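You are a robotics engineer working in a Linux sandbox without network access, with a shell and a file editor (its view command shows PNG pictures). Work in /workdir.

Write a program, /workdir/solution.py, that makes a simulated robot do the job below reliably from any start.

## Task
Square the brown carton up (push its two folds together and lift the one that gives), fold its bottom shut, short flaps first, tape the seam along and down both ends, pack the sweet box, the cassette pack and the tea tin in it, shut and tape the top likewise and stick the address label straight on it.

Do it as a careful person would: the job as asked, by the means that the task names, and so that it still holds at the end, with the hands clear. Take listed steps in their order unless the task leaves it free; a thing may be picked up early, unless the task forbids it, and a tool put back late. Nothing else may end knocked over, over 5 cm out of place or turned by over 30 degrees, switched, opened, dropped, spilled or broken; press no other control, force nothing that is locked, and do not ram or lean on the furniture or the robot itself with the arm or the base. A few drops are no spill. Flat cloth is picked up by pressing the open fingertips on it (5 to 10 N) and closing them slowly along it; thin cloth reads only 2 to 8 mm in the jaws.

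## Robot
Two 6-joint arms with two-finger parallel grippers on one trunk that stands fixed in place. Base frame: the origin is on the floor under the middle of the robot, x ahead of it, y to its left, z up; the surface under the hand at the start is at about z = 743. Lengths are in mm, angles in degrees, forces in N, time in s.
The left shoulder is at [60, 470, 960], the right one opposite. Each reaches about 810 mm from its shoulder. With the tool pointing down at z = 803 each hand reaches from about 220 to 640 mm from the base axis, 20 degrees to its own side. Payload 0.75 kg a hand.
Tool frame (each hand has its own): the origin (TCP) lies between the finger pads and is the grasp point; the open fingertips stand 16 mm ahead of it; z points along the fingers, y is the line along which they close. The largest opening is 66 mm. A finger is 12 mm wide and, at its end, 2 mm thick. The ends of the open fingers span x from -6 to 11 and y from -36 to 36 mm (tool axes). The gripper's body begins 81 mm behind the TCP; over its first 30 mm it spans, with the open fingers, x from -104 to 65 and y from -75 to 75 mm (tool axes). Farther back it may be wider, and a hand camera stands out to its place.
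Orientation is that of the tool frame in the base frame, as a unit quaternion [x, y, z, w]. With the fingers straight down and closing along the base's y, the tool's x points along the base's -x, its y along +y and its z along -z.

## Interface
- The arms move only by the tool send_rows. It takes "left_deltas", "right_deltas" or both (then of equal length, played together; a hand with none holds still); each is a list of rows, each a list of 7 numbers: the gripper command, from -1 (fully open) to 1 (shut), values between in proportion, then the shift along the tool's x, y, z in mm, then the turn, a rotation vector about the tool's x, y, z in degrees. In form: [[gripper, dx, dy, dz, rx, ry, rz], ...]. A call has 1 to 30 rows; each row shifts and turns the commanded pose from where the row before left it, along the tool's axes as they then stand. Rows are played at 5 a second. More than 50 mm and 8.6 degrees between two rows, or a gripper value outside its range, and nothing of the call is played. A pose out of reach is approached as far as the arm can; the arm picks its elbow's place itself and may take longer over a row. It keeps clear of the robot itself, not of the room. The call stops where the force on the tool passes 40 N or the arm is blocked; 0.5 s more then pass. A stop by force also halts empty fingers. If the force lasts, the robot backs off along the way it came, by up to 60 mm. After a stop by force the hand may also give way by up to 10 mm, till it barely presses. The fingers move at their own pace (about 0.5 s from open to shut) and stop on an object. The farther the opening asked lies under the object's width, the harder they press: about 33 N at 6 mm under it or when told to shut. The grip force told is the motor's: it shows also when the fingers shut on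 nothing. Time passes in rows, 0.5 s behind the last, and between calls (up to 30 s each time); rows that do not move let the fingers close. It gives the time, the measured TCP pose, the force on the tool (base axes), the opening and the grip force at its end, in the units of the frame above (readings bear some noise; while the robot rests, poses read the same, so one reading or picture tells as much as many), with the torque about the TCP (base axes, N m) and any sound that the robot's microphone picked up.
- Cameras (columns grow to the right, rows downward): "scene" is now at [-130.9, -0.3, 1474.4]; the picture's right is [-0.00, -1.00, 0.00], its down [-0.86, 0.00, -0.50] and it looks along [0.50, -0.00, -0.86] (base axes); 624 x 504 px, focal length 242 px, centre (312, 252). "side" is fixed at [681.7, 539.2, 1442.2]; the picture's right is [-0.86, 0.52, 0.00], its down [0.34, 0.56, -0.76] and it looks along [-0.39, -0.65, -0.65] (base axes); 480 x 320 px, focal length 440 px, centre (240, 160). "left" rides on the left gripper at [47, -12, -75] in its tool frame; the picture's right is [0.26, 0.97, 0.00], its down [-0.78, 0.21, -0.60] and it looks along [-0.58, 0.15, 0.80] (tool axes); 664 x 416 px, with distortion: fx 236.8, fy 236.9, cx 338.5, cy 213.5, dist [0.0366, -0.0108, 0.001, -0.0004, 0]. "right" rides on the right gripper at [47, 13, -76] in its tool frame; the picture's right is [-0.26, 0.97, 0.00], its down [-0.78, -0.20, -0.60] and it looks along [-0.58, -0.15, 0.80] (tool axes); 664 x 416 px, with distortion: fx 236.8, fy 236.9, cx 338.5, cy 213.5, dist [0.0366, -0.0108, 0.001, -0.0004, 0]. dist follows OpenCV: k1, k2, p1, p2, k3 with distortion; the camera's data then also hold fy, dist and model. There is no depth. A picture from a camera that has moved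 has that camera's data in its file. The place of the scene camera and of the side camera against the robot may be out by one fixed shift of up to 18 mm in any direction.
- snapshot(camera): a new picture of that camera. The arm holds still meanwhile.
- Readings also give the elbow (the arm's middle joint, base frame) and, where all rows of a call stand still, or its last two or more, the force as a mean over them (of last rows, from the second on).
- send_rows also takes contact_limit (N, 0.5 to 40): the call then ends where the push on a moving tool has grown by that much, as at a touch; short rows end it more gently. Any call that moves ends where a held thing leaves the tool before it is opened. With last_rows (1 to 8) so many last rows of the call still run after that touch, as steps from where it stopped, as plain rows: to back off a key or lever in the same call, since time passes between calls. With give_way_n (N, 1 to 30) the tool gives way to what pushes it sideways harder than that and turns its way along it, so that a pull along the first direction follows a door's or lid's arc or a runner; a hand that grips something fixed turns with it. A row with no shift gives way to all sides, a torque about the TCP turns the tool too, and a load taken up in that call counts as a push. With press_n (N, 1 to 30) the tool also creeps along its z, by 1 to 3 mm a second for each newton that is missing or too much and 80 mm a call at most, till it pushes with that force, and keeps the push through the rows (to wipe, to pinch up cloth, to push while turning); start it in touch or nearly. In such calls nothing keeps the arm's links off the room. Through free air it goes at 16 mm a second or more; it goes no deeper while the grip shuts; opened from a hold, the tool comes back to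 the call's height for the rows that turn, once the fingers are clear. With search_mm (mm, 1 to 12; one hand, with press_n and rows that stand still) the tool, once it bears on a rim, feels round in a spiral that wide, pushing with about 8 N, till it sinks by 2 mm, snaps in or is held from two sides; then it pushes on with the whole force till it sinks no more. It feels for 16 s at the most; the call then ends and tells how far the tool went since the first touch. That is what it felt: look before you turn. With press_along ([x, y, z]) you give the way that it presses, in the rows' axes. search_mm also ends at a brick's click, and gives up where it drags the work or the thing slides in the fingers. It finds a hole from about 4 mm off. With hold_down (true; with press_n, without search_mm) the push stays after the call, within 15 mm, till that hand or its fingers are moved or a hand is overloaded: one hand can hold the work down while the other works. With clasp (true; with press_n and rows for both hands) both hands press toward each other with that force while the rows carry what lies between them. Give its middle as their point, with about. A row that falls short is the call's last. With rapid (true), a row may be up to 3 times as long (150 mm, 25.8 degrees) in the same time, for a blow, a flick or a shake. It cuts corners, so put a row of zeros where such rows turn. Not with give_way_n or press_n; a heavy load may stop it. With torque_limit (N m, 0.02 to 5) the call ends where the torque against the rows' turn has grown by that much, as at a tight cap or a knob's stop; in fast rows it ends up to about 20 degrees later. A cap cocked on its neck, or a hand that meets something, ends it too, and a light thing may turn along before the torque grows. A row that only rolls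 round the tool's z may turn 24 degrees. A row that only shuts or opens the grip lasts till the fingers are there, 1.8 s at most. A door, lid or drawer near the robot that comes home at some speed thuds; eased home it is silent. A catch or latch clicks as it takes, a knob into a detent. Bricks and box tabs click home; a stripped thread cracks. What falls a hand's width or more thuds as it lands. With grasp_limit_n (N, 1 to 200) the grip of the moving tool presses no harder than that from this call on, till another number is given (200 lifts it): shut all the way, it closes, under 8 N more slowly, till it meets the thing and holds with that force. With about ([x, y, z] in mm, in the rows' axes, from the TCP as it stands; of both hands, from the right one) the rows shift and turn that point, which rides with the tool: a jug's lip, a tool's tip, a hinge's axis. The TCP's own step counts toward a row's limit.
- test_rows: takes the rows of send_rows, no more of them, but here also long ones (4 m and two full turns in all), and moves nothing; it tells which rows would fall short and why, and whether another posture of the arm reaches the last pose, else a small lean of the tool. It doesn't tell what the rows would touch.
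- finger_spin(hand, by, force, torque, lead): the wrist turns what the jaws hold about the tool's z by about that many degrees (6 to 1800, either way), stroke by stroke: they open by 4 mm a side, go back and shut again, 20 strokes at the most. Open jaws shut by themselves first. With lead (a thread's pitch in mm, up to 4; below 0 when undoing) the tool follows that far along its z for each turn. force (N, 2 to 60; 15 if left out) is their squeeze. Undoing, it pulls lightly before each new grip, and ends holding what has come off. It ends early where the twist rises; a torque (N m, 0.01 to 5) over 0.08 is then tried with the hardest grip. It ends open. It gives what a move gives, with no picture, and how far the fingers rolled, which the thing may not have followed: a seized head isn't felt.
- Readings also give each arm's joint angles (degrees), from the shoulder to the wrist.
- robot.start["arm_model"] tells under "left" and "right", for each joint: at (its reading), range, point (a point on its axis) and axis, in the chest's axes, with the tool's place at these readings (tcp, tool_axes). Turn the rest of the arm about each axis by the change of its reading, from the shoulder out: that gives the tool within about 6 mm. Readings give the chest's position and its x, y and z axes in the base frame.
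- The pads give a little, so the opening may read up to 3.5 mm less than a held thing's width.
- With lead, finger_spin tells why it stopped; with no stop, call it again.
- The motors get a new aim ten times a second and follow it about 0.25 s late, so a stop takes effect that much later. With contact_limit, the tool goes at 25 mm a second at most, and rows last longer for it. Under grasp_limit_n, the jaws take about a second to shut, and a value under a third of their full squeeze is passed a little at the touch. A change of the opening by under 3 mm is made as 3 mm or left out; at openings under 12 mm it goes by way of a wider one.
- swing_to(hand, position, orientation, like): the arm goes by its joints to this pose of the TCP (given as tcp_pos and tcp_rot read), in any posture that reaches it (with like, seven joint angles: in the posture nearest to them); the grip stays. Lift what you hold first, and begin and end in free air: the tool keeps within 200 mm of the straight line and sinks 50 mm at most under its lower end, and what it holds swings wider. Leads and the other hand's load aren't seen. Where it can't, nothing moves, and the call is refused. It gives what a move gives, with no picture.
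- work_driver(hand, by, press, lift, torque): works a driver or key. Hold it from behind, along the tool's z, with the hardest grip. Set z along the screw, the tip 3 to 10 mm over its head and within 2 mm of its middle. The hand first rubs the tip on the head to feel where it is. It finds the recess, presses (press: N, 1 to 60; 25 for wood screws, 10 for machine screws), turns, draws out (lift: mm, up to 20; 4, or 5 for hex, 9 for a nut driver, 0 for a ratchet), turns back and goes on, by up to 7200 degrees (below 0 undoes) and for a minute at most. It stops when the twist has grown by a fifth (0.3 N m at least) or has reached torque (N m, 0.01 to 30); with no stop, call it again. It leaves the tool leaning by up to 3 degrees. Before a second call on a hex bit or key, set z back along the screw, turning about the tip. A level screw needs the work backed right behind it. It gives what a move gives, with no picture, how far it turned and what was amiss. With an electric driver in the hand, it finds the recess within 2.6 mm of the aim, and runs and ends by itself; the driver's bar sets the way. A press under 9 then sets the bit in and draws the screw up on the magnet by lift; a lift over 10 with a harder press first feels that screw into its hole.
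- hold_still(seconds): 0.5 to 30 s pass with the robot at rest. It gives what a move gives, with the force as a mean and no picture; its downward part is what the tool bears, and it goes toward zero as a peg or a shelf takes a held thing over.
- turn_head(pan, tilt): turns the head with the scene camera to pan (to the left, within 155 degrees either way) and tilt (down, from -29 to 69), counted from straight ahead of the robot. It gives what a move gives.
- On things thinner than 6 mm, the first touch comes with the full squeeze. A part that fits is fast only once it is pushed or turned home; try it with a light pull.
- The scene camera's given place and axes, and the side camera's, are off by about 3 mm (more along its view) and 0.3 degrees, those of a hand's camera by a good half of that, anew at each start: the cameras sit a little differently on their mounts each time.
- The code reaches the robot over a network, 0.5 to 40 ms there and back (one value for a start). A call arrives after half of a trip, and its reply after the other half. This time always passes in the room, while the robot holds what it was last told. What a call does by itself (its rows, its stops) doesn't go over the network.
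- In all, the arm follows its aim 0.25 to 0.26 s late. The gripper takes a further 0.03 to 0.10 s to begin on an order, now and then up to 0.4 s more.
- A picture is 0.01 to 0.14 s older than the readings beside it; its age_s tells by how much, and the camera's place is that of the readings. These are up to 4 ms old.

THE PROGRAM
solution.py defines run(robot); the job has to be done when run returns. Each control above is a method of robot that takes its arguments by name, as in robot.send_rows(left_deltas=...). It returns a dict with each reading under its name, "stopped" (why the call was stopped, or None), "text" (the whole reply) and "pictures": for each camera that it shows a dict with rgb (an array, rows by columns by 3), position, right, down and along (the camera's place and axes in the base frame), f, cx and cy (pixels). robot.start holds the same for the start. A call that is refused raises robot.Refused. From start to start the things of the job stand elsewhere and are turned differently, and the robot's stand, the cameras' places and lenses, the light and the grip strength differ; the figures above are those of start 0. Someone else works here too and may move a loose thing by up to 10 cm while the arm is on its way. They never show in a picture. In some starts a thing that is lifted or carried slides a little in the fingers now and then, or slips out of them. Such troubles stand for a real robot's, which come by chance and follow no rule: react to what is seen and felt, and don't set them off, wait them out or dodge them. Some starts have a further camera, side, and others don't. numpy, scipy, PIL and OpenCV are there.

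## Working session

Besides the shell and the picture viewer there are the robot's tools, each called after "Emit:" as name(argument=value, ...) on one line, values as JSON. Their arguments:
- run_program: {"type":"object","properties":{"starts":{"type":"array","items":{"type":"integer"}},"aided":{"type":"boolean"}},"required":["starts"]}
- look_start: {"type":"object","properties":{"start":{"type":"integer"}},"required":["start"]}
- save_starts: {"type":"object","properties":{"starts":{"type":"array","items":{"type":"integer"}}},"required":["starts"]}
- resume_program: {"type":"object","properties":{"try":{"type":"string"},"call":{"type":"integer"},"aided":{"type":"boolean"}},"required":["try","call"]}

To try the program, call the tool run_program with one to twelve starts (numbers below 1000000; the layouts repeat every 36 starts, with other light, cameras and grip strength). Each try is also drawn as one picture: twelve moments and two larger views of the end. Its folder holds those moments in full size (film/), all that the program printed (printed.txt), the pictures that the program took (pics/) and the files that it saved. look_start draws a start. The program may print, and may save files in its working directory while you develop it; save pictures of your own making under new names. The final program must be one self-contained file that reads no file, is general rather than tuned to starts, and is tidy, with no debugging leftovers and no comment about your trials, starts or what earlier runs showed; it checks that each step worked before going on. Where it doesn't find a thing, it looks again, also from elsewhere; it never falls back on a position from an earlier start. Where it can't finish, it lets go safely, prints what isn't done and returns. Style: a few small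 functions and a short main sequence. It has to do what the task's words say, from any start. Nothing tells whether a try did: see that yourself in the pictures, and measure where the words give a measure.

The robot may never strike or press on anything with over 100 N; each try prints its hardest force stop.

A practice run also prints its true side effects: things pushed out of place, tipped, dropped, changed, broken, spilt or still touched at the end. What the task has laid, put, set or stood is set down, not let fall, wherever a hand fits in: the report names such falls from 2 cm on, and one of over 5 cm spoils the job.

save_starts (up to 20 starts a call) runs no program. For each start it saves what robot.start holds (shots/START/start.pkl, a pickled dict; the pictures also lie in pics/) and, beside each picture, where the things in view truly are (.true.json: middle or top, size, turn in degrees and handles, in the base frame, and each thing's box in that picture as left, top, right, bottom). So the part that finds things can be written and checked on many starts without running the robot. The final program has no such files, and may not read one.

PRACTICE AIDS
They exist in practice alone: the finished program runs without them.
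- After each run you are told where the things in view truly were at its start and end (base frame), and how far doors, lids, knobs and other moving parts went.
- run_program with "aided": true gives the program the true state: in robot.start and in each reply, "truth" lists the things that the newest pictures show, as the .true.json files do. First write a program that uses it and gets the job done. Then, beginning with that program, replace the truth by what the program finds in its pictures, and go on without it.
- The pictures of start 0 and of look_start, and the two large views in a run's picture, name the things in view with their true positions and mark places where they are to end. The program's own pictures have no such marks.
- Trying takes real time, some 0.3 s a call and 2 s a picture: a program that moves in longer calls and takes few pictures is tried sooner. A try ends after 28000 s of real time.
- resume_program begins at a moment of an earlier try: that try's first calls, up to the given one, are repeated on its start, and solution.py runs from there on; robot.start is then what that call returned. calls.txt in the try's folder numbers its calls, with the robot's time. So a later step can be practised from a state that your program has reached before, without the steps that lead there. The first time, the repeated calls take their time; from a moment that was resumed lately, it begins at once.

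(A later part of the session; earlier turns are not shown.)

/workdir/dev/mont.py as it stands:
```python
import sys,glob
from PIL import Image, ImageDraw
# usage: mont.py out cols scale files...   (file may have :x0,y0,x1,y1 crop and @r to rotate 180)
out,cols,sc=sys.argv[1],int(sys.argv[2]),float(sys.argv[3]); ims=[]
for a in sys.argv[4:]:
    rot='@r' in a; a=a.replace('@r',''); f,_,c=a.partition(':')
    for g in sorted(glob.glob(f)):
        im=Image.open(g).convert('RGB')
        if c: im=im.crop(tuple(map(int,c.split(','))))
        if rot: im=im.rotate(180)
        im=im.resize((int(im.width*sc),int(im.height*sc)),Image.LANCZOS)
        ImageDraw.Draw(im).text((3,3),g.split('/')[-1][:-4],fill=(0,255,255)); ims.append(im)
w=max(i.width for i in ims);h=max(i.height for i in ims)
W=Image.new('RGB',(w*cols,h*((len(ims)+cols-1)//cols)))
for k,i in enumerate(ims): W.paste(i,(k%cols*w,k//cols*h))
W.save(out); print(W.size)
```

View /workdir/v/a.png

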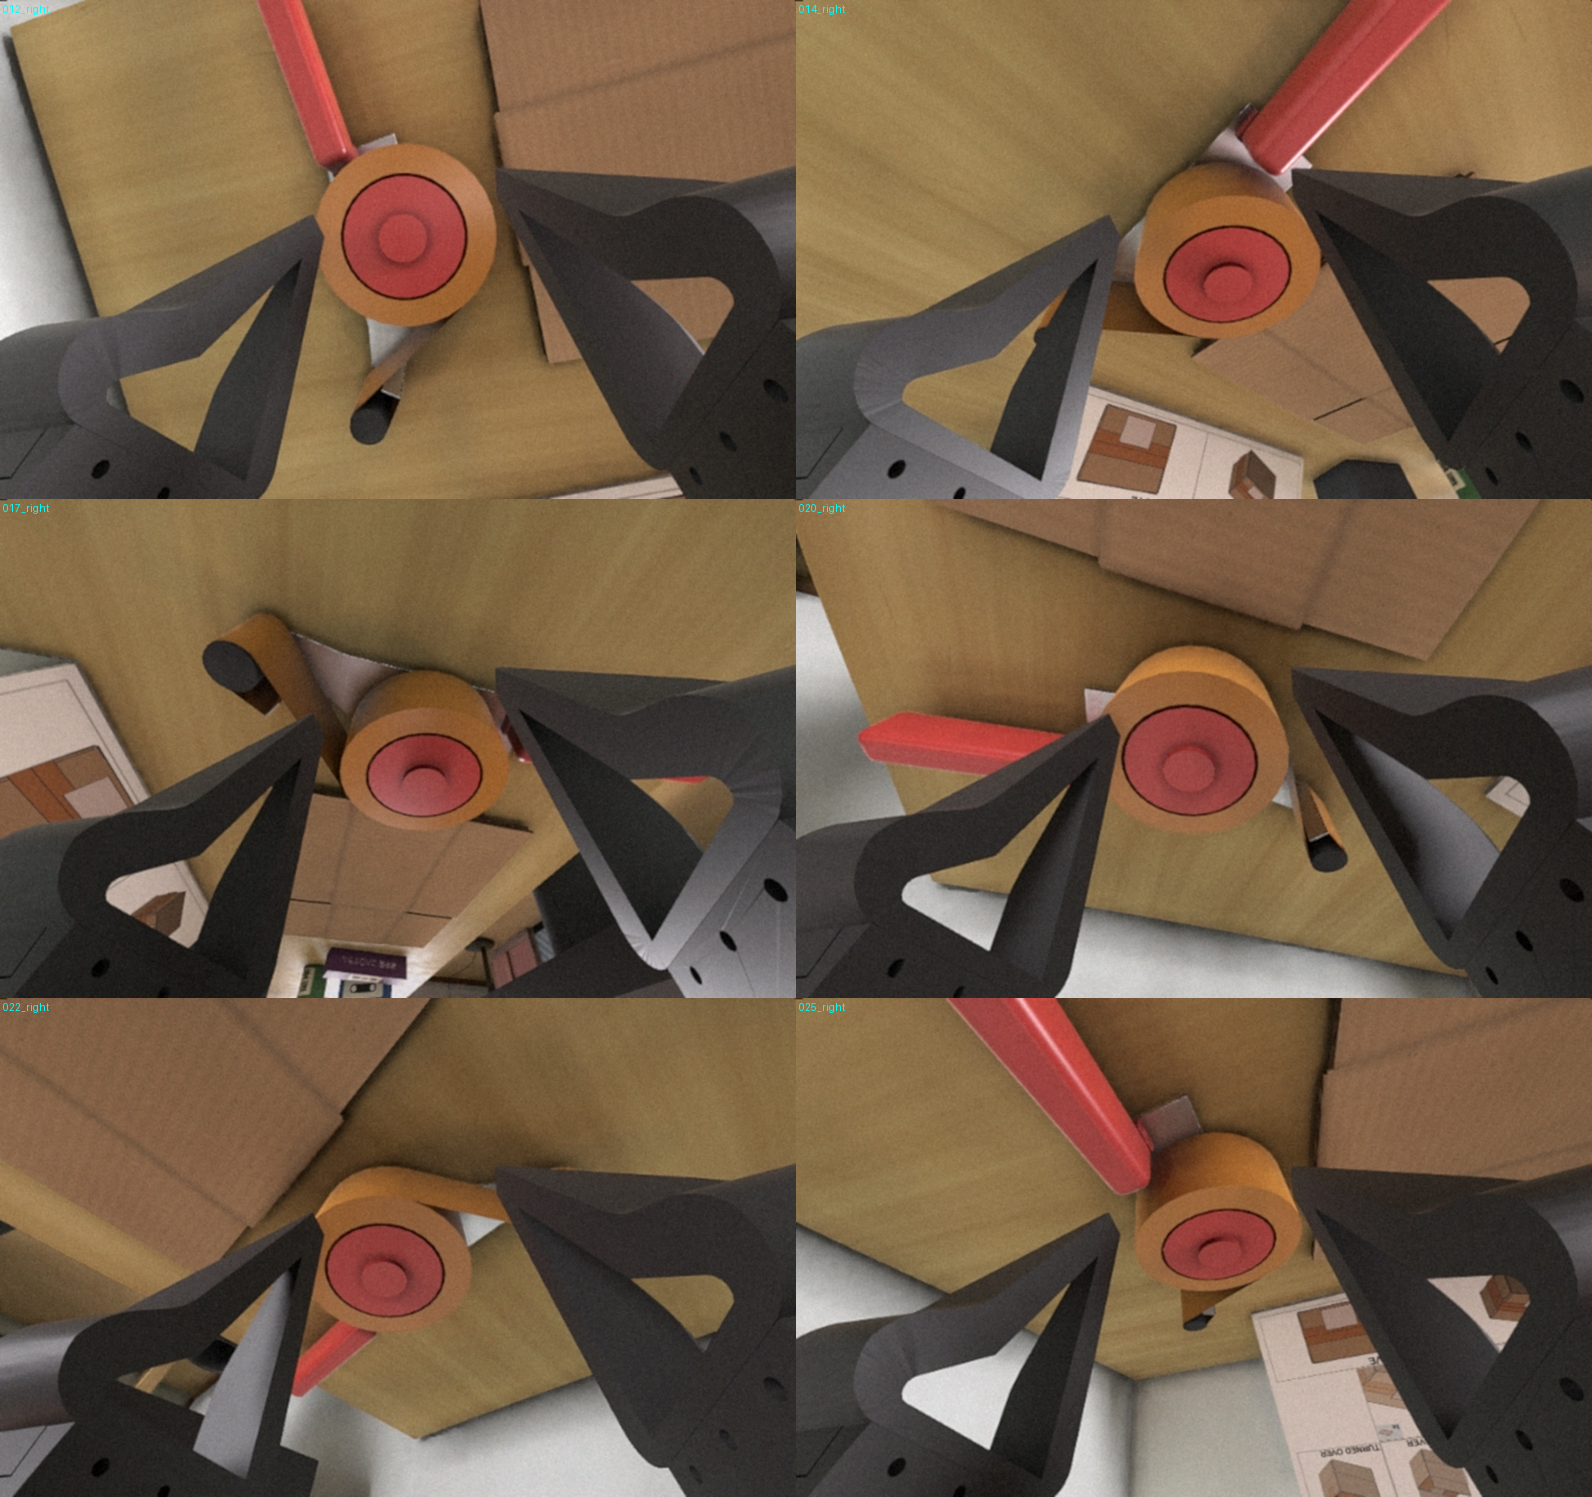

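View /workdir/v/b.png

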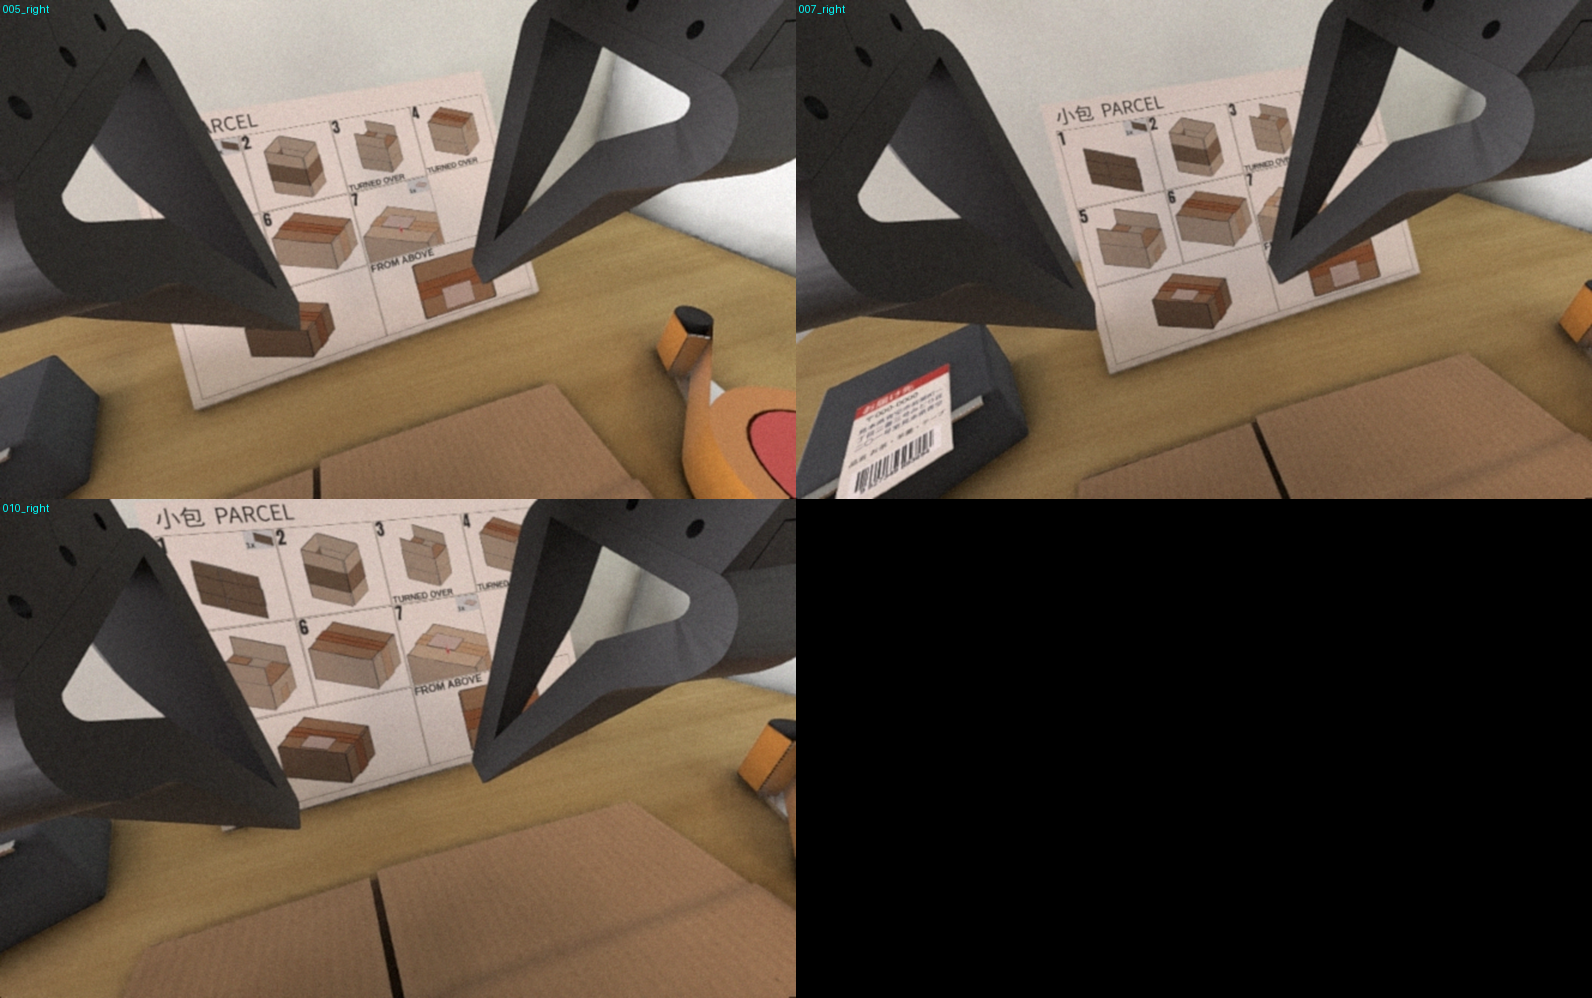

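```bash
cd /workdir && P=runs/003_start7/pics; python3 dev/mont.py v/a.png 3 4 "$P/012_right.png:270,260,400,380" "$P/017_right.png:160,80,290,200" "$P/020_right.png:370,200,500,320" "$P/005_right.png:30,60,160,180@r" "$P/010_right.png:0,130,130,250@r" "$P/005_right.png:210,140,340,260@r"; cat shots/*/pics/*.true.json | grep -o '"name": "red tape gun[^}]*}' | sed 's/, "box.*//' | sort -u | cut -c1-200
```

```text
(1560, 960)
"name": "red tape gun", "centre": [309.0, -705.0, 761.0], "size": [307.0, 125.0, 58.0], "yaw": -1.0, "tilt": 0, "foot_top_z": [732.0, 790.0], "handles": [[216.0, -721.0, 761.0]]
"name": "red tape gun", "centre": [309.0, -705.0, 761.0], "size": [307.0, 125.0, 58.0], "yaw": -1.0, "tilt": 0, "foot_top_z": [732.0, 790.0], "handles": [[216.0, -721.0, 761.0]]}
"name": "red tape gun", "centre": [372.0, -541.0, 773.0], "size": [307.0, 125.0, 58.0], "yaw": 4.0, "tilt": 0, "foot_top_z": [744.0, 802.0], "handles": [[281.0, -566.0, 773.0]]
"name": "red tape gun", "centre": [372.0, -541.0, 773.0], "size": [307.0, 125.0, 58.0], "yaw": 4.0, "tilt": 0, "foot_top_z": [744.0, 802.0], "handles": [[281.0, -566.0, 773.0]]}
"name": "red tape gun", "centre": [377.0, -679.0, 778.0], "size": [307.0, 125.0, 58.0], "yaw": 3.0, "tilt": 0, "foot_top_z": [749.0, 807.0], "handles": [[285.0, -701.0, 778.0]]
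"name": "red tape gun", "centre": [377.0, -679.0, 778.0], "size": [307.0, 125.0, 58.0], "yaw": 3.0, "tilt": 0, "foot_top_z": [749.0, 807.0], "handles": [[285.0, -701.0, 778.0]]}
"name": "red tape gun", "centre": [387.0, -463.0, 771.0], "size": [307.0, 125.0, 58.0], "yaw": 28.0, "tilt": 0, "foot_top_z": [742.0, 800.0], "handles": [[312.0, -522.0, 771.0]]
"name": "red tape gun", "centre": [387.0, -463.0, 771.0], "size": [307.0, 125.0, 58.0], "yaw": 28.0, "tilt": 0, "foot_top_z": [742.0, 800.0], "handles": [[312.0, -522.0, 771.0]]}
"name": "red tape gun", "centre": [456.0, -384.0, 775.0], "size": [307.0, 125.0, 58.0], "yaw": 9.0, "tilt": 0, "foot_top_z": [746.0, 804.0], "handles": [[366.0, -415.0, 775.0]]
"name": "red tape gun", "centre": [456.0, -384.0, 775.0], "size": [307.0, 125.0, 58.0], "yaw": 9.0, "tilt": 0, "foot_top_z": [746.0, 804.0], "handles": [[366.0, -415.0, 775.0]]}
"name": "red tape gun", "centre": [465.0, -440.0, 768.0], "size": [307.0, 125.0, 58.0], "yaw": 6.0, "tilt": 0, "foot_top_z": [739.0, 797.0], "handles": [[374.0, -467.0, 768.0]]
"name": "red tape gun", "centre": [465.0, -440.0, 768.0], "size": [307.0, 125.0, 58.0], "yaw": 6.0, "tilt": 0, "foot_top_z": [739.0, 797.0], "handles": [[374.0, -467.0, 768.0]]}
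"name": "red tape gun", "centre": [495.0, -461.0, 762.0], "size": [307.0, 125.0, 58.0], "yaw": 36.0, "tilt": 0, "foot_top_z": [733.0, 791.0], "handles": [[429.0, -529.0, 762.0]]
"name": "red tape gun", "centre": [495.0, -461.0, 762.0], "size": [307.0, 125.0, 58.0], "yaw": 36.0, "tilt": 0, "foot_top_z": [733.0, 791.0], "handles": [[429.0, -529.0, 762.0]]}
```

View /workdir/v/a.png

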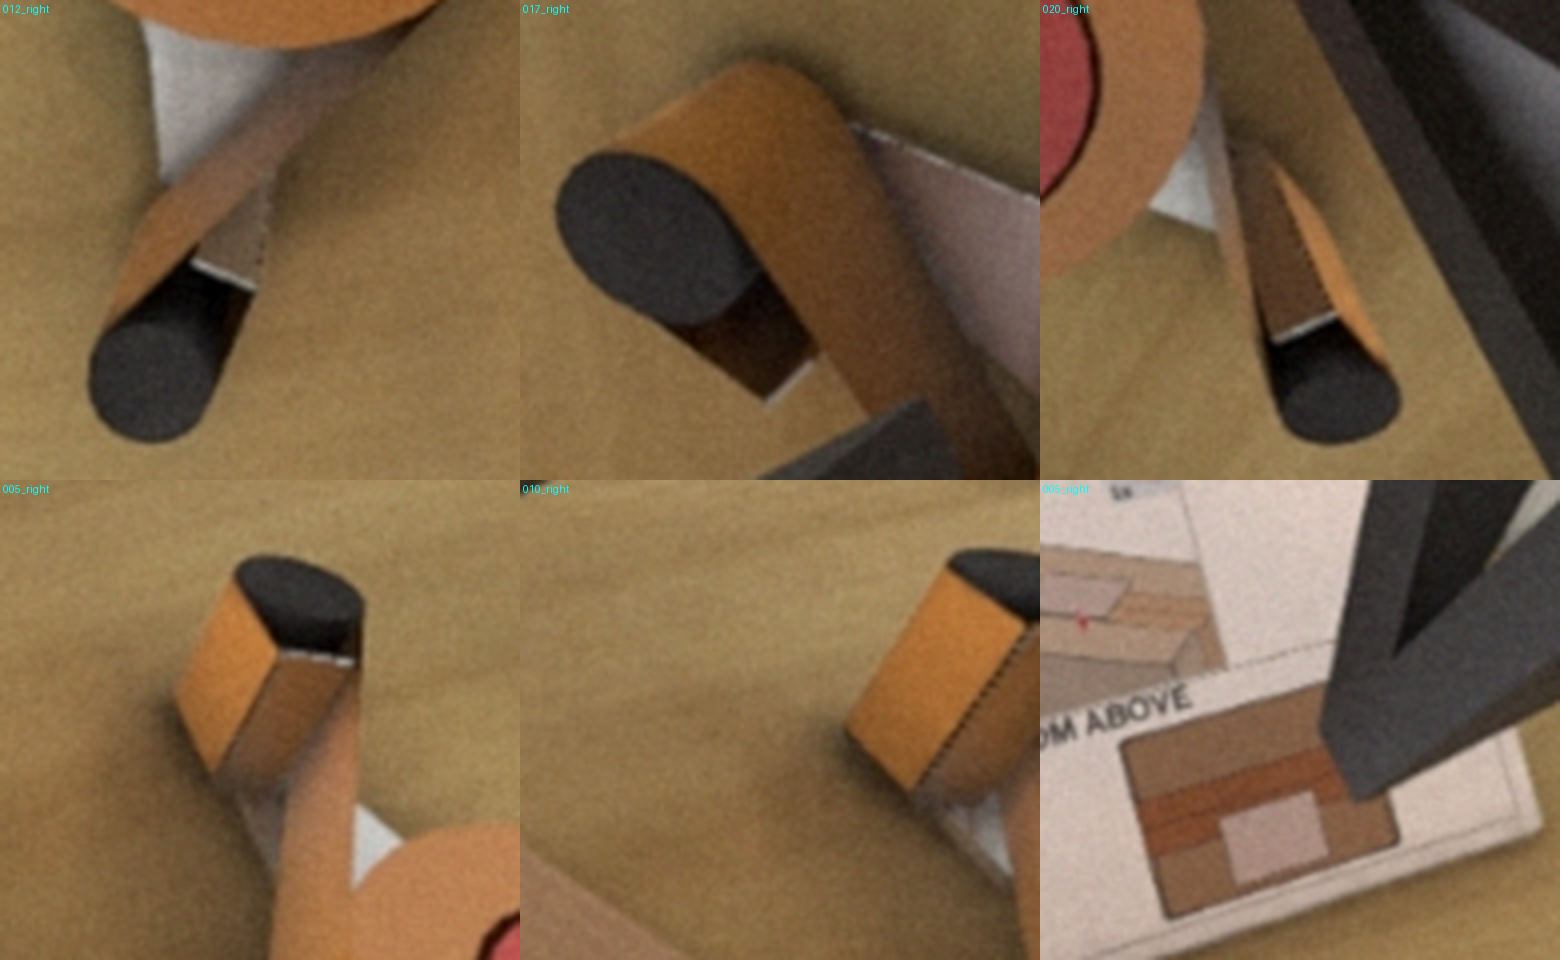

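```bash
cd /workdir && cat > dev/top.py <<'EOF'
import json,glob,pickle,cv2,numpy as np
def proj(c,P):
    d=P-c['position']; x=d@c['right']/(d@c['along']); y=d@c['down']/(d@c['along'])
    return np.stack([c['cx']+c['f']*x,c['cy']+c['f']*y],-1)
ims=[]
for s in range(36):
    T={}
    for f in glob.glob(f'shots/{s}/pics/*.true.json'):
        for t in json.load(open(f))['things']: T[t['name']]=t
    d=pickle.load(open(f'shots/{s}/start.pkl','rb')); c=d['pictures']['scene']
    z=T['sweet box']['foot_top_z'][0]
    X,Y=np.meshgrid(np.arange(1000,50,-5.),np.arange(600,-1000,-5.),indexing='ij')
    uv=proj(c,np.stack([X,Y,X*0+z],-1)).astype(np.float32)
    im=cv2.remap(c['rgb'],uv[...,0],uv[...,1],cv2.INTER_LINEAR)
    for y in(470,-470): cv2.circle(im,(int((600-y)/5),int((1000-60)/5)),int(600/5),(0,255,0),1)
    cv2.putText(im,str(s),(3,14),0,.5,(0,0,255),2)
    ims.append(im); print(s,c['position'],c['f'],d['head pan, tilt'],end=' | ')
W=np.vstack([np.hstack(ims[i*6:i*6+6]) for i in range(6)])
cv2.imwrite('v/a.png',W[...,::-1])
EOF
python3 dev/top.py | tr -s ' ' | cut -c1-1500
```

```text
0 [-1.3090e+02 -3.0000e-01 1.4744e+03] 241.8 [-0.2, 59.7] | 1 [-130.6 2.9 1474.7] 272.5 [2.2, 59.4] | 2 [-1.1100e+02 -8.0000e-01 1.4995e+03] 234.0 [-0.5, 43.0] | 3 [-114.6 -16.3 1496. ] 258.1 [-10.0, 45.2] | 4 [-129.8 -6.4 1475.7] 315.0 [-4.8, 58.7] | 5 [-128.3 11.5 1477.7] 237.3 [8.4, 57.2] | 6 [-133.4 -19.3 1474.4] 279.5 [-14.7, 59.6] | 7 [-117.9 -2.1 1489.1] 289.7 [-1.3, 49.5] | 8 [-111.7 -24.9 1504. ] 234.5 [-14.6, 40.4] | 9 [-132.2 -18.9 1475.3] 315.3 [-14.2, 59.0] | 10 [-118.1 -11.2 1489.8] 269.9 [-7.1, 49.1] | 11 [-116.3 13.9 1492.8] 260.5 [8.8, 47.2] | 12 [-1.1300e+02 9.0000e-01 1.4963e+03] 314.7 [0.5, 45.0] | 13 [-125.5 -22.4 1483.3] 312.3 [-15.4, 53.3] | 14 [-128.5 -11.9 1477.6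] 234.9 [-8.6, 57.3] | 15 [-127.7 -27.7 1482.7] 232.4 [-19.3, 53.7] | 16 [-123.5 -20.1 1484.9] 301.4 [-13.6, 52.3] | 17 [-119.7 -8.2 1487.2] 292.2 [-5.4, 50.8] | 18 [-119.3 12.1 1488.3] 275.3 [7.8, 50.0] | 19 [-120.4 26. 1490.9] 268.0 [16.7, 48.4] | 20 [-129.1 -14.9 1477.6] 279.1 [-10.8, 57.3] | 21 [-1.3080e+02 1.2000e+00 1.4744e+03] 297.2 [0.9, 59.7] | 22 [-116.9 -10.7 1491.4] 323.4 [-6.8, 48.0] | 23 [-118.4 -10.9 1489.4] 278.3 [-7.0, 49.4] | 24 [-112.7 -11. 1497.8] 264.9 [-6.7, 44.1] | 25 [-122.5 21.3 1486.4] 287.8 [14.1, 51.3] | 26 [-115.4 -4.4 1492.7] 321.7 [-2.7, 47.2] | 27 [-117.6 -23. 1493.7] 261.2 [-14.4, 46.6] | 28 [-118.6 15.3 1489.8] 242.8 [9.8, 49.0] | 29 [-127.6 -11.1 1478.4] 284.8 [-7.9, 56.7] | 30 [-114.2 -8.4 1495. ] 236.1 [-5.2, 45.8] | 31 [-114.7 -25.4 1499. ] 258.9 [-15.4, 4
```

View /workdir/v/a.png

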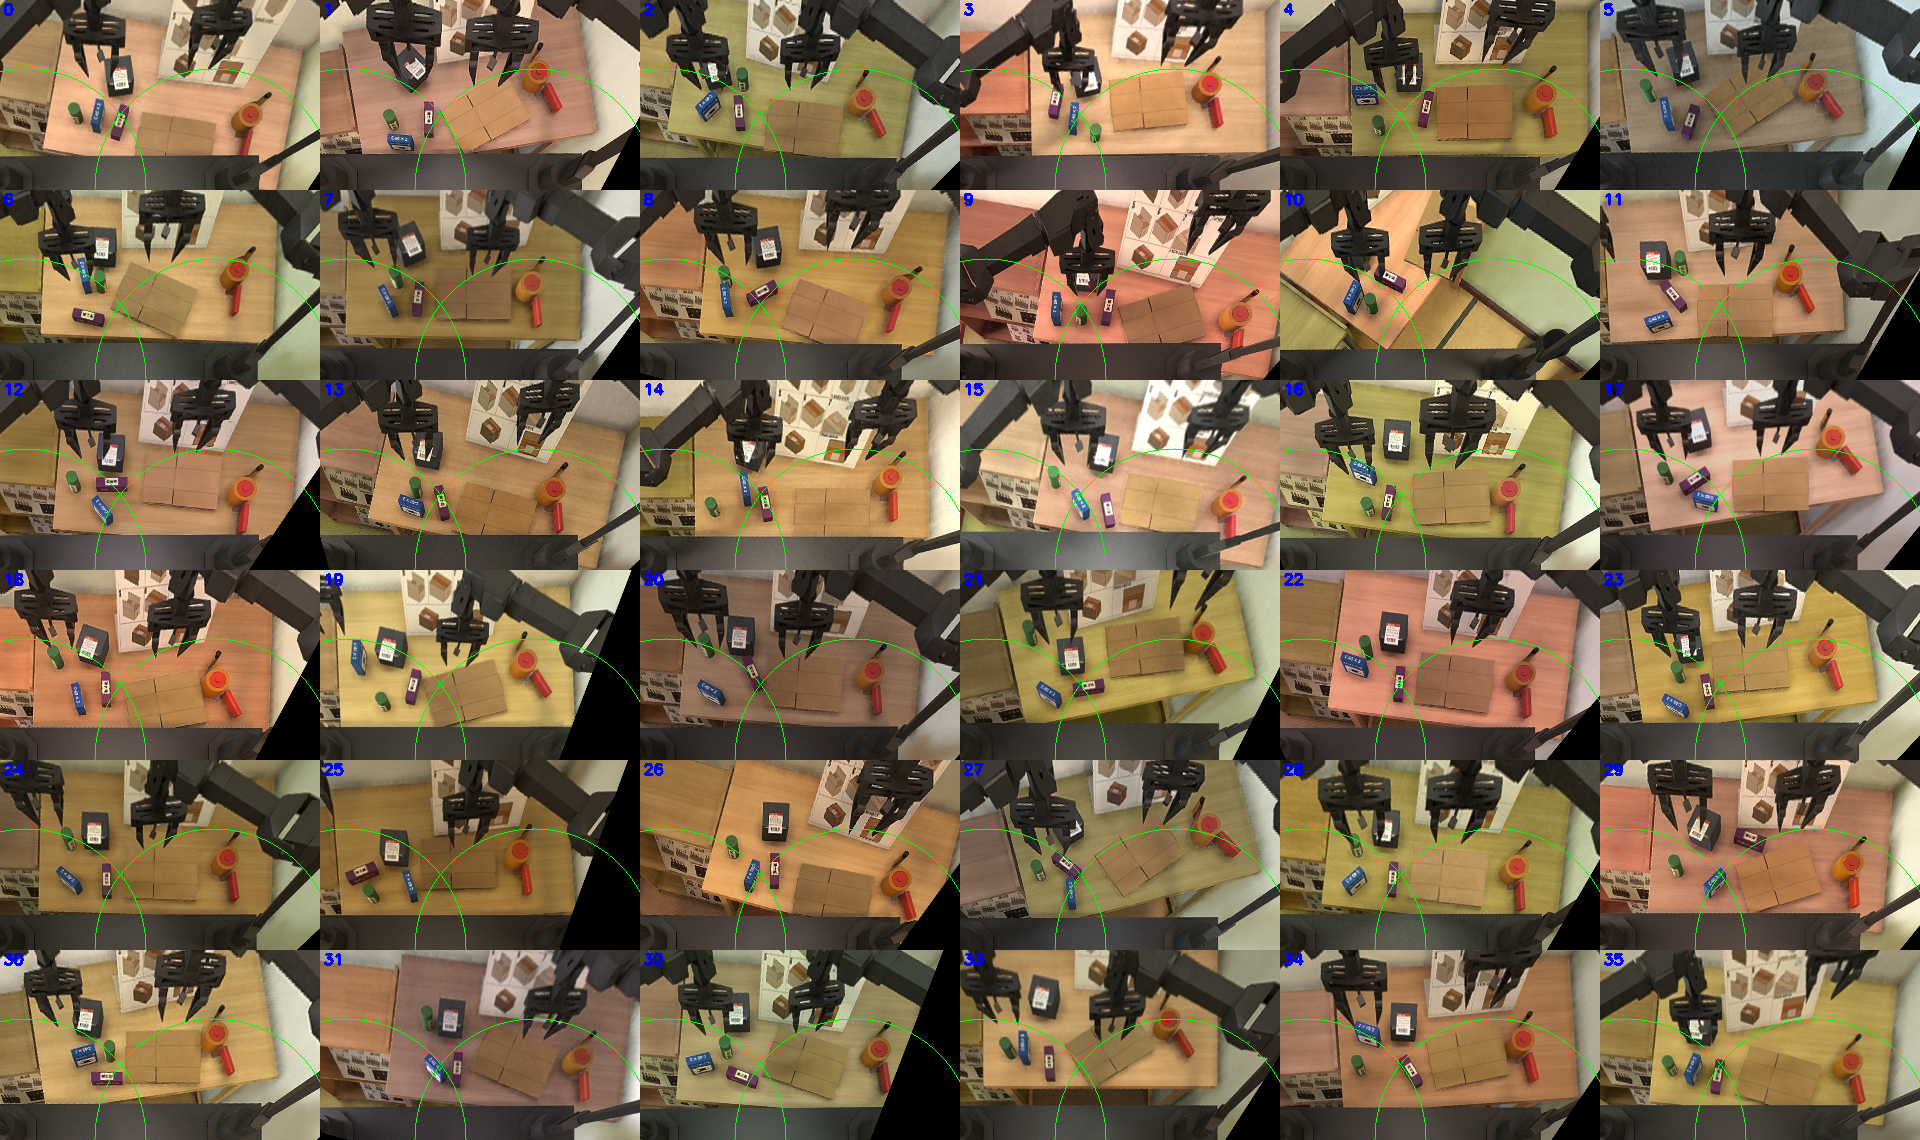

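```bash
cd /workdir
cat > dev/kin.py <<'EOF'
import numpy as np, pickle, time, json
from scipy.spatial.transform import Rotation as Rot
np.set_printoptions(precision=1, suppress=True, linewidth=190)
SIDE={'left':1,'right':-1}
UP=np.array([0,0,1.])
def unit(v):
    v=np.asarray(v,float); return v/np.linalg.norm(v)
def rot(axis,deg):
    if isinstance(axis,str): axis=np.eye(3)['xyz'.index(axis)]
    return Rot.from_rotvec(unit(axis)*np.radians(deg)).as_matrix()
def rotvec(R): return np.degrees(Rot.from_matrix(R).as_rotvec())
def frame(z,x=None,y=None):
    z=unit(z)
    if x is not None:
        x=np.asarray(x,float); x=unit(x-z*(x@z)); y=np.cross(z,x)
    else:
        y=np.asarray(y,float); y=unit(y-z*(y@z)); x=np.cross(y,z)
    return np.column_stack([x,y,z])
L1,L2,L3,BEND=305.94,300.,199.8,11.31
T0=np.array([[0,0,1.],[0,1,0],[-1,0,0]])
def shoulder(h): return np.array([60,470.*SIDE[h],960])
def chain(h,q):
    m=-SIDE[h]
    A=rot('z',m*q[0]); B=A@rot('y',q[1]+q[2]-90); C=B@rot('x',m*q[3]); D=C@rot('y',q[4])
    s=shoulder(h); e=s+A@rot('y',q[1]+BEND)@UP*L1; w=e+B[:,0]*L2; p=w+D[:,0]*L3
    pts=np.array([s,s,e,w,w,p]); ax=np.array([m*UP,A[:,1],A[:,1],m*B[:,0],C[:,1],m*D[:,0]])
    return p,D@rot('x',m*q[5])@T0,pts,ax
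def fk(h,q): return chain(h,q)[:2]
def ik(h,p,R,near=None):
    m=-SIDE[h]; w=p-R[:,2]*L3-shoulder(h); r=np.hypot(w[0],w[1]); d=np.linalg.norm(w)
    a=np.degrees(np.arctan2(w[1],w[0])); dd=min(d,L1+L2-.01)
    acos=lambda c:np.degrees(np.arccos(np.clip(c,-1,1)))
    q2=np.degrees(np.arctan2(r,w[2]))-acos((L1**2+dd**2-L2**2)/(2*L1*dd))-BEND
    q3=180-acos((L1**2+L2**2-dd**2)/(2*L1*L2))+BEND
    M=(rot('z',a)@rot('y',q2+q3-90)).T@R@T0.T
    q5=acos(M[0,0]); q4=np.degrees(np.arctan2(M[1,0],-M[2,0])); q6=np.degrees(np.arctan2(M[0,1],M[0,2]))
    wrap=lambda x:(x+180)%360-180
    c=[np.array([m*a,q2,q3,m*q4,q5,m*q6]),np.array([m*a,q2,q3,wrap(m*q4+180),-q5,wrap(m*q6+180)])]
    if near is None: return c[0]
    return min(c,key=lambda q:np.abs(q-near).sum())
def reach(h,p,R): return np.linalg.norm(p-R[:,2]*L3-shoulder(h))
def joints(rep,h): return np.delete(np.array(rep[h+'_joint angles']),2)
EOF
cat > dev/bot1.py <<'EOF'
LOG=[]
class Bot:
    def __init__(s,robot):
        s.r=robot; s.last=robot.start; s.cmd={}; s.g={}; s.T={}; s.pics=[]; s.quiet=False
        for h in('left','right'):
            s.cmd[h]=s.pose(h); w=s.last[h+'_width']
            s.g[h]=1 if s.last[h+'_grip_force']>5 else float(np.clip(1-w/33,-1,1))
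        s.note(robot.start)
    def note(s,rep):
        for t in rep.get('truth') or []: s.T[t['name'].replace('brown carton ','')]=t
    def pose(s,h):
        return np.array(s.last[h+'_tcp_pos']),Rot.from_quat(s.last[h+'_tcp_rot']).as_matrix()
    def F(s,h): return np.array(s.last[h+'_wrist_force'])
    def snap(s,*cams):
        for c in cams:
            r=s.r.snapshot(camera=c); s.note(r); p=dict(r['pictures'][c]); p['cam']=c
            p['rep']={k:v for k,v in s.last.items() if k not in('pictures',)}; p['T']=dict(s.T); s.pics.append(p)
    def play(s,paths,**kw):
        rows={}
        n=max(map(len,paths.values()))
        for h,path in paths.items():
            path=list(path)+[path[-1]]*(n-len(path)); p0,R0=s.cmd[h]; rows[h]=[]
            for p,R,g in path:
                rows[h].append([float(v) for v in [g,*(R0.T@(p-p0)),*rotvec(R0.T@R)]]); p0,R0=p,R
            s.cmd[h]=(p0,R0); s.g[h]=path[-1][2]
        for i in range(0,n,30):
            s.last=s.r.send_rows(**{h+'_deltas':r[i:i+30] for h,r in rows.items()},**kw); s.note(s.last)
            if s.last['stopped']:
                for h in rows: s.cmd[h]=s.pose(h)
                break
        LOG.append(dict(paths=paths,cmd=dict(s.cmd),kw=kw,rep={k:v for k,v in s.last.items() if k!='pictures'}))
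        if not s.quiet or s.last['stopped']:
          for h in rows:
            pm,Rm=s.pose(h); p,R=s.cmd[h]
            print(h[0],s.last['t'],'at',pm,'err',pm-p,'F',s.F(h),'w',s.last[h+'_width'],s.last['stopped'] or '')
        return s.last['stopped']
    def line(s,h,pts,step=35,turn=7):
        p0,R0=s.cmd[h]; g=s.g[h]; out=[]
        for w in pts:
            p=p0 if w[0] is None else np.array(w[0],float); R=R0 if len(w)<2 or w[1] is None else w[1]
            if len(w)>2 and w[2] is not None: g=w[2]
            rv=rotvec(R0.T@R); n=max(1,int(np.ceil(max(np.linalg.norm(p-p0)/step,np.linalg.norm(rv)/turn))))
            out+=[(p0+(p-p0)*i/n,R0@Rot.from_rotvec(np.radians(rv)*i/n).as_matrix(),g) for i in range(1,n+1)]; p0,R0=p,R
        return out
    def go(s,h,p=None,R=None,g=None,step=35,turn=7,**kw):
        return s.play({h:s.line(h,[(p,R,g)],step,turn)},**kw)
    def via(s,h,pts,step=35,turn=7,**kw):
        return s.play({h:s.line(h,pts,step,turn)},**kw)
    def both(s,l,r,step=35,turn=7,**kw):
        return s.play({'left':s.line('left',l,step,turn),'right':s.line('right',r,step,turn)},**kw)
    def by(s,h,d,**kw): return s.go(h,s.cmd[h][0]+d,**kw)
    def fix(s,h,p,n=3,tol=1.5):
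        for i in range(n):
            e=np.array(p)-s.pose(h)[0]
            if np.linalg.norm(e)<tol: break
            s.by(h,e)
    def save(s):
        pickle.dump(dict(log=LOG,pics=s.pics),open('log.pkl','wb'))
DOWN=frame([0,0,-1],x=[-1,0,0])
CAMP={'left':np.array([47,-12,-75.]),'right':np.array([47,13,-76.])}
CAMA={'left':unit([-.58,.15,.8]),'right':unit([-.58,-.15,.8])}
def run(robot):
    b=Bot(robot)
    try: main(b)
    finally:
        b.save(); print('\n'*3+' '*2600+'.')
EOF
cat > dev/e_cal.py <<'EOF'
def main(b):
    b.quiet=True
    home={'left':np.array([330,450,1020.]),'right':np.array([330,-450,1020.])}
    b.both([(home['left'],DOWN)],[(home['right'],DOWN)])
    b.snap('scene','side','left','right')
    C=np.array(b.T['brown carton']['centre'])
    rng=np.random.default_rng(1)
    for h in('right','left'):
        k=0
        while k<16:
            tgt=C+[0,-70 if h=='right' else 30,0]+rng.normal(0,25,3)*[1,1,0]
            d=tgt-shoulder(h); az=np.degrees(np.arctan2(d[1],d[0]))
            R=rot('z',az+rng.uniform(-70,70))@rot('y',-rng.uniform(-15,65))@DOWN@rot('z',rng.uniform(-140,140))
            a=R@unit(CAMA[h]+[.3,0,0])
            if a[2]>-.55: continue
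            p=tgt-a*rng.uniform(250,340)-R@CAMP[h]
            q=ik(h,p,R)
            if p[2]<890 or p[0]<270 or p[0]>520 or reach(h,p,R)>590 or abs(q[3])>80 or not 20<q[4]<115 or abs(q[5])>160: continue
            q0=ik(h,*b.cmd[h]); n=int(np.abs(q-q0).max()/3.5)+2
            b.play({h:[(*fk(h,q0+(q-q0)*i/n),-1) for i in range(1,n+1)]})
            b.snap(h); k+=1
            if k%4==0: b.snap('scene','side')
        q=ik(h,home[h],DOWN);q0=ik(h,*b.cmd[h]); n=int(np.abs(q-q0).max()/3.5)+2
        b.play({h:[(*fk(h,q0+(q-q0)*i/n),-1) for i in range(1,n+1)]})
    for pan,tilt in((0,69),(0,55),(-40,60),(40,60)):
        b.r.turn_head(pan=pan,tilt=tilt); b.snap('scene')
EOF
cat > mk <<'EOF'
#!/bin/sh
cd /workdir; cat dev/kin.py dev/bot1.py "$@" > solution.py; python3 -m py_compile solution.py; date
EOF
chmod +x mk; ./mk dev/e_cal.py
python3 -c "
import sys; sys.path.insert(0,'dev')
from kin import *
for s in (0,1,22):
  d=pickle.load(open(f'shots/{s}/start.pkl','rb'))
  for h in SIDE:
    q=joints(d,h); p,R=fk(h,q); Rm=Rot.from_quat(d[h+'_tcp_rot']).as_matrix()
    print(p-d[h+'_tcp_pos'],rotvec(R@Rm.T),ik(h,p,R)-q)
"
```

```text
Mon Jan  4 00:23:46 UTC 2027
[-0.4 -0.4 -0.1] [-0.  0. -0.] [ 0. -0.  0.  0.  0. -0.]
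[0.2 0.4 0.3] [-0.   0.1  0.1] [ 0. -0. -0.  0.  0. -0.]
[-0.1 -0.4  0. ] [-0.   0.1 -0.1] [ 0. -0.  0.  0. -0.  0.]
[-0.1  0.7 -0.7] [-0.1  0.  -0. ] [ 0. -0.  0.  0. -0. -0.]
[-0.   0.4  0. ] [ 0.1  0.  -0. ] [-0. -0. -0. -0.  0. -0.]
[ 0.2  0.6 -0.4] [-0.1  0.2  0.1] [ 0.  0. -0. -0.  0.  0.]
```

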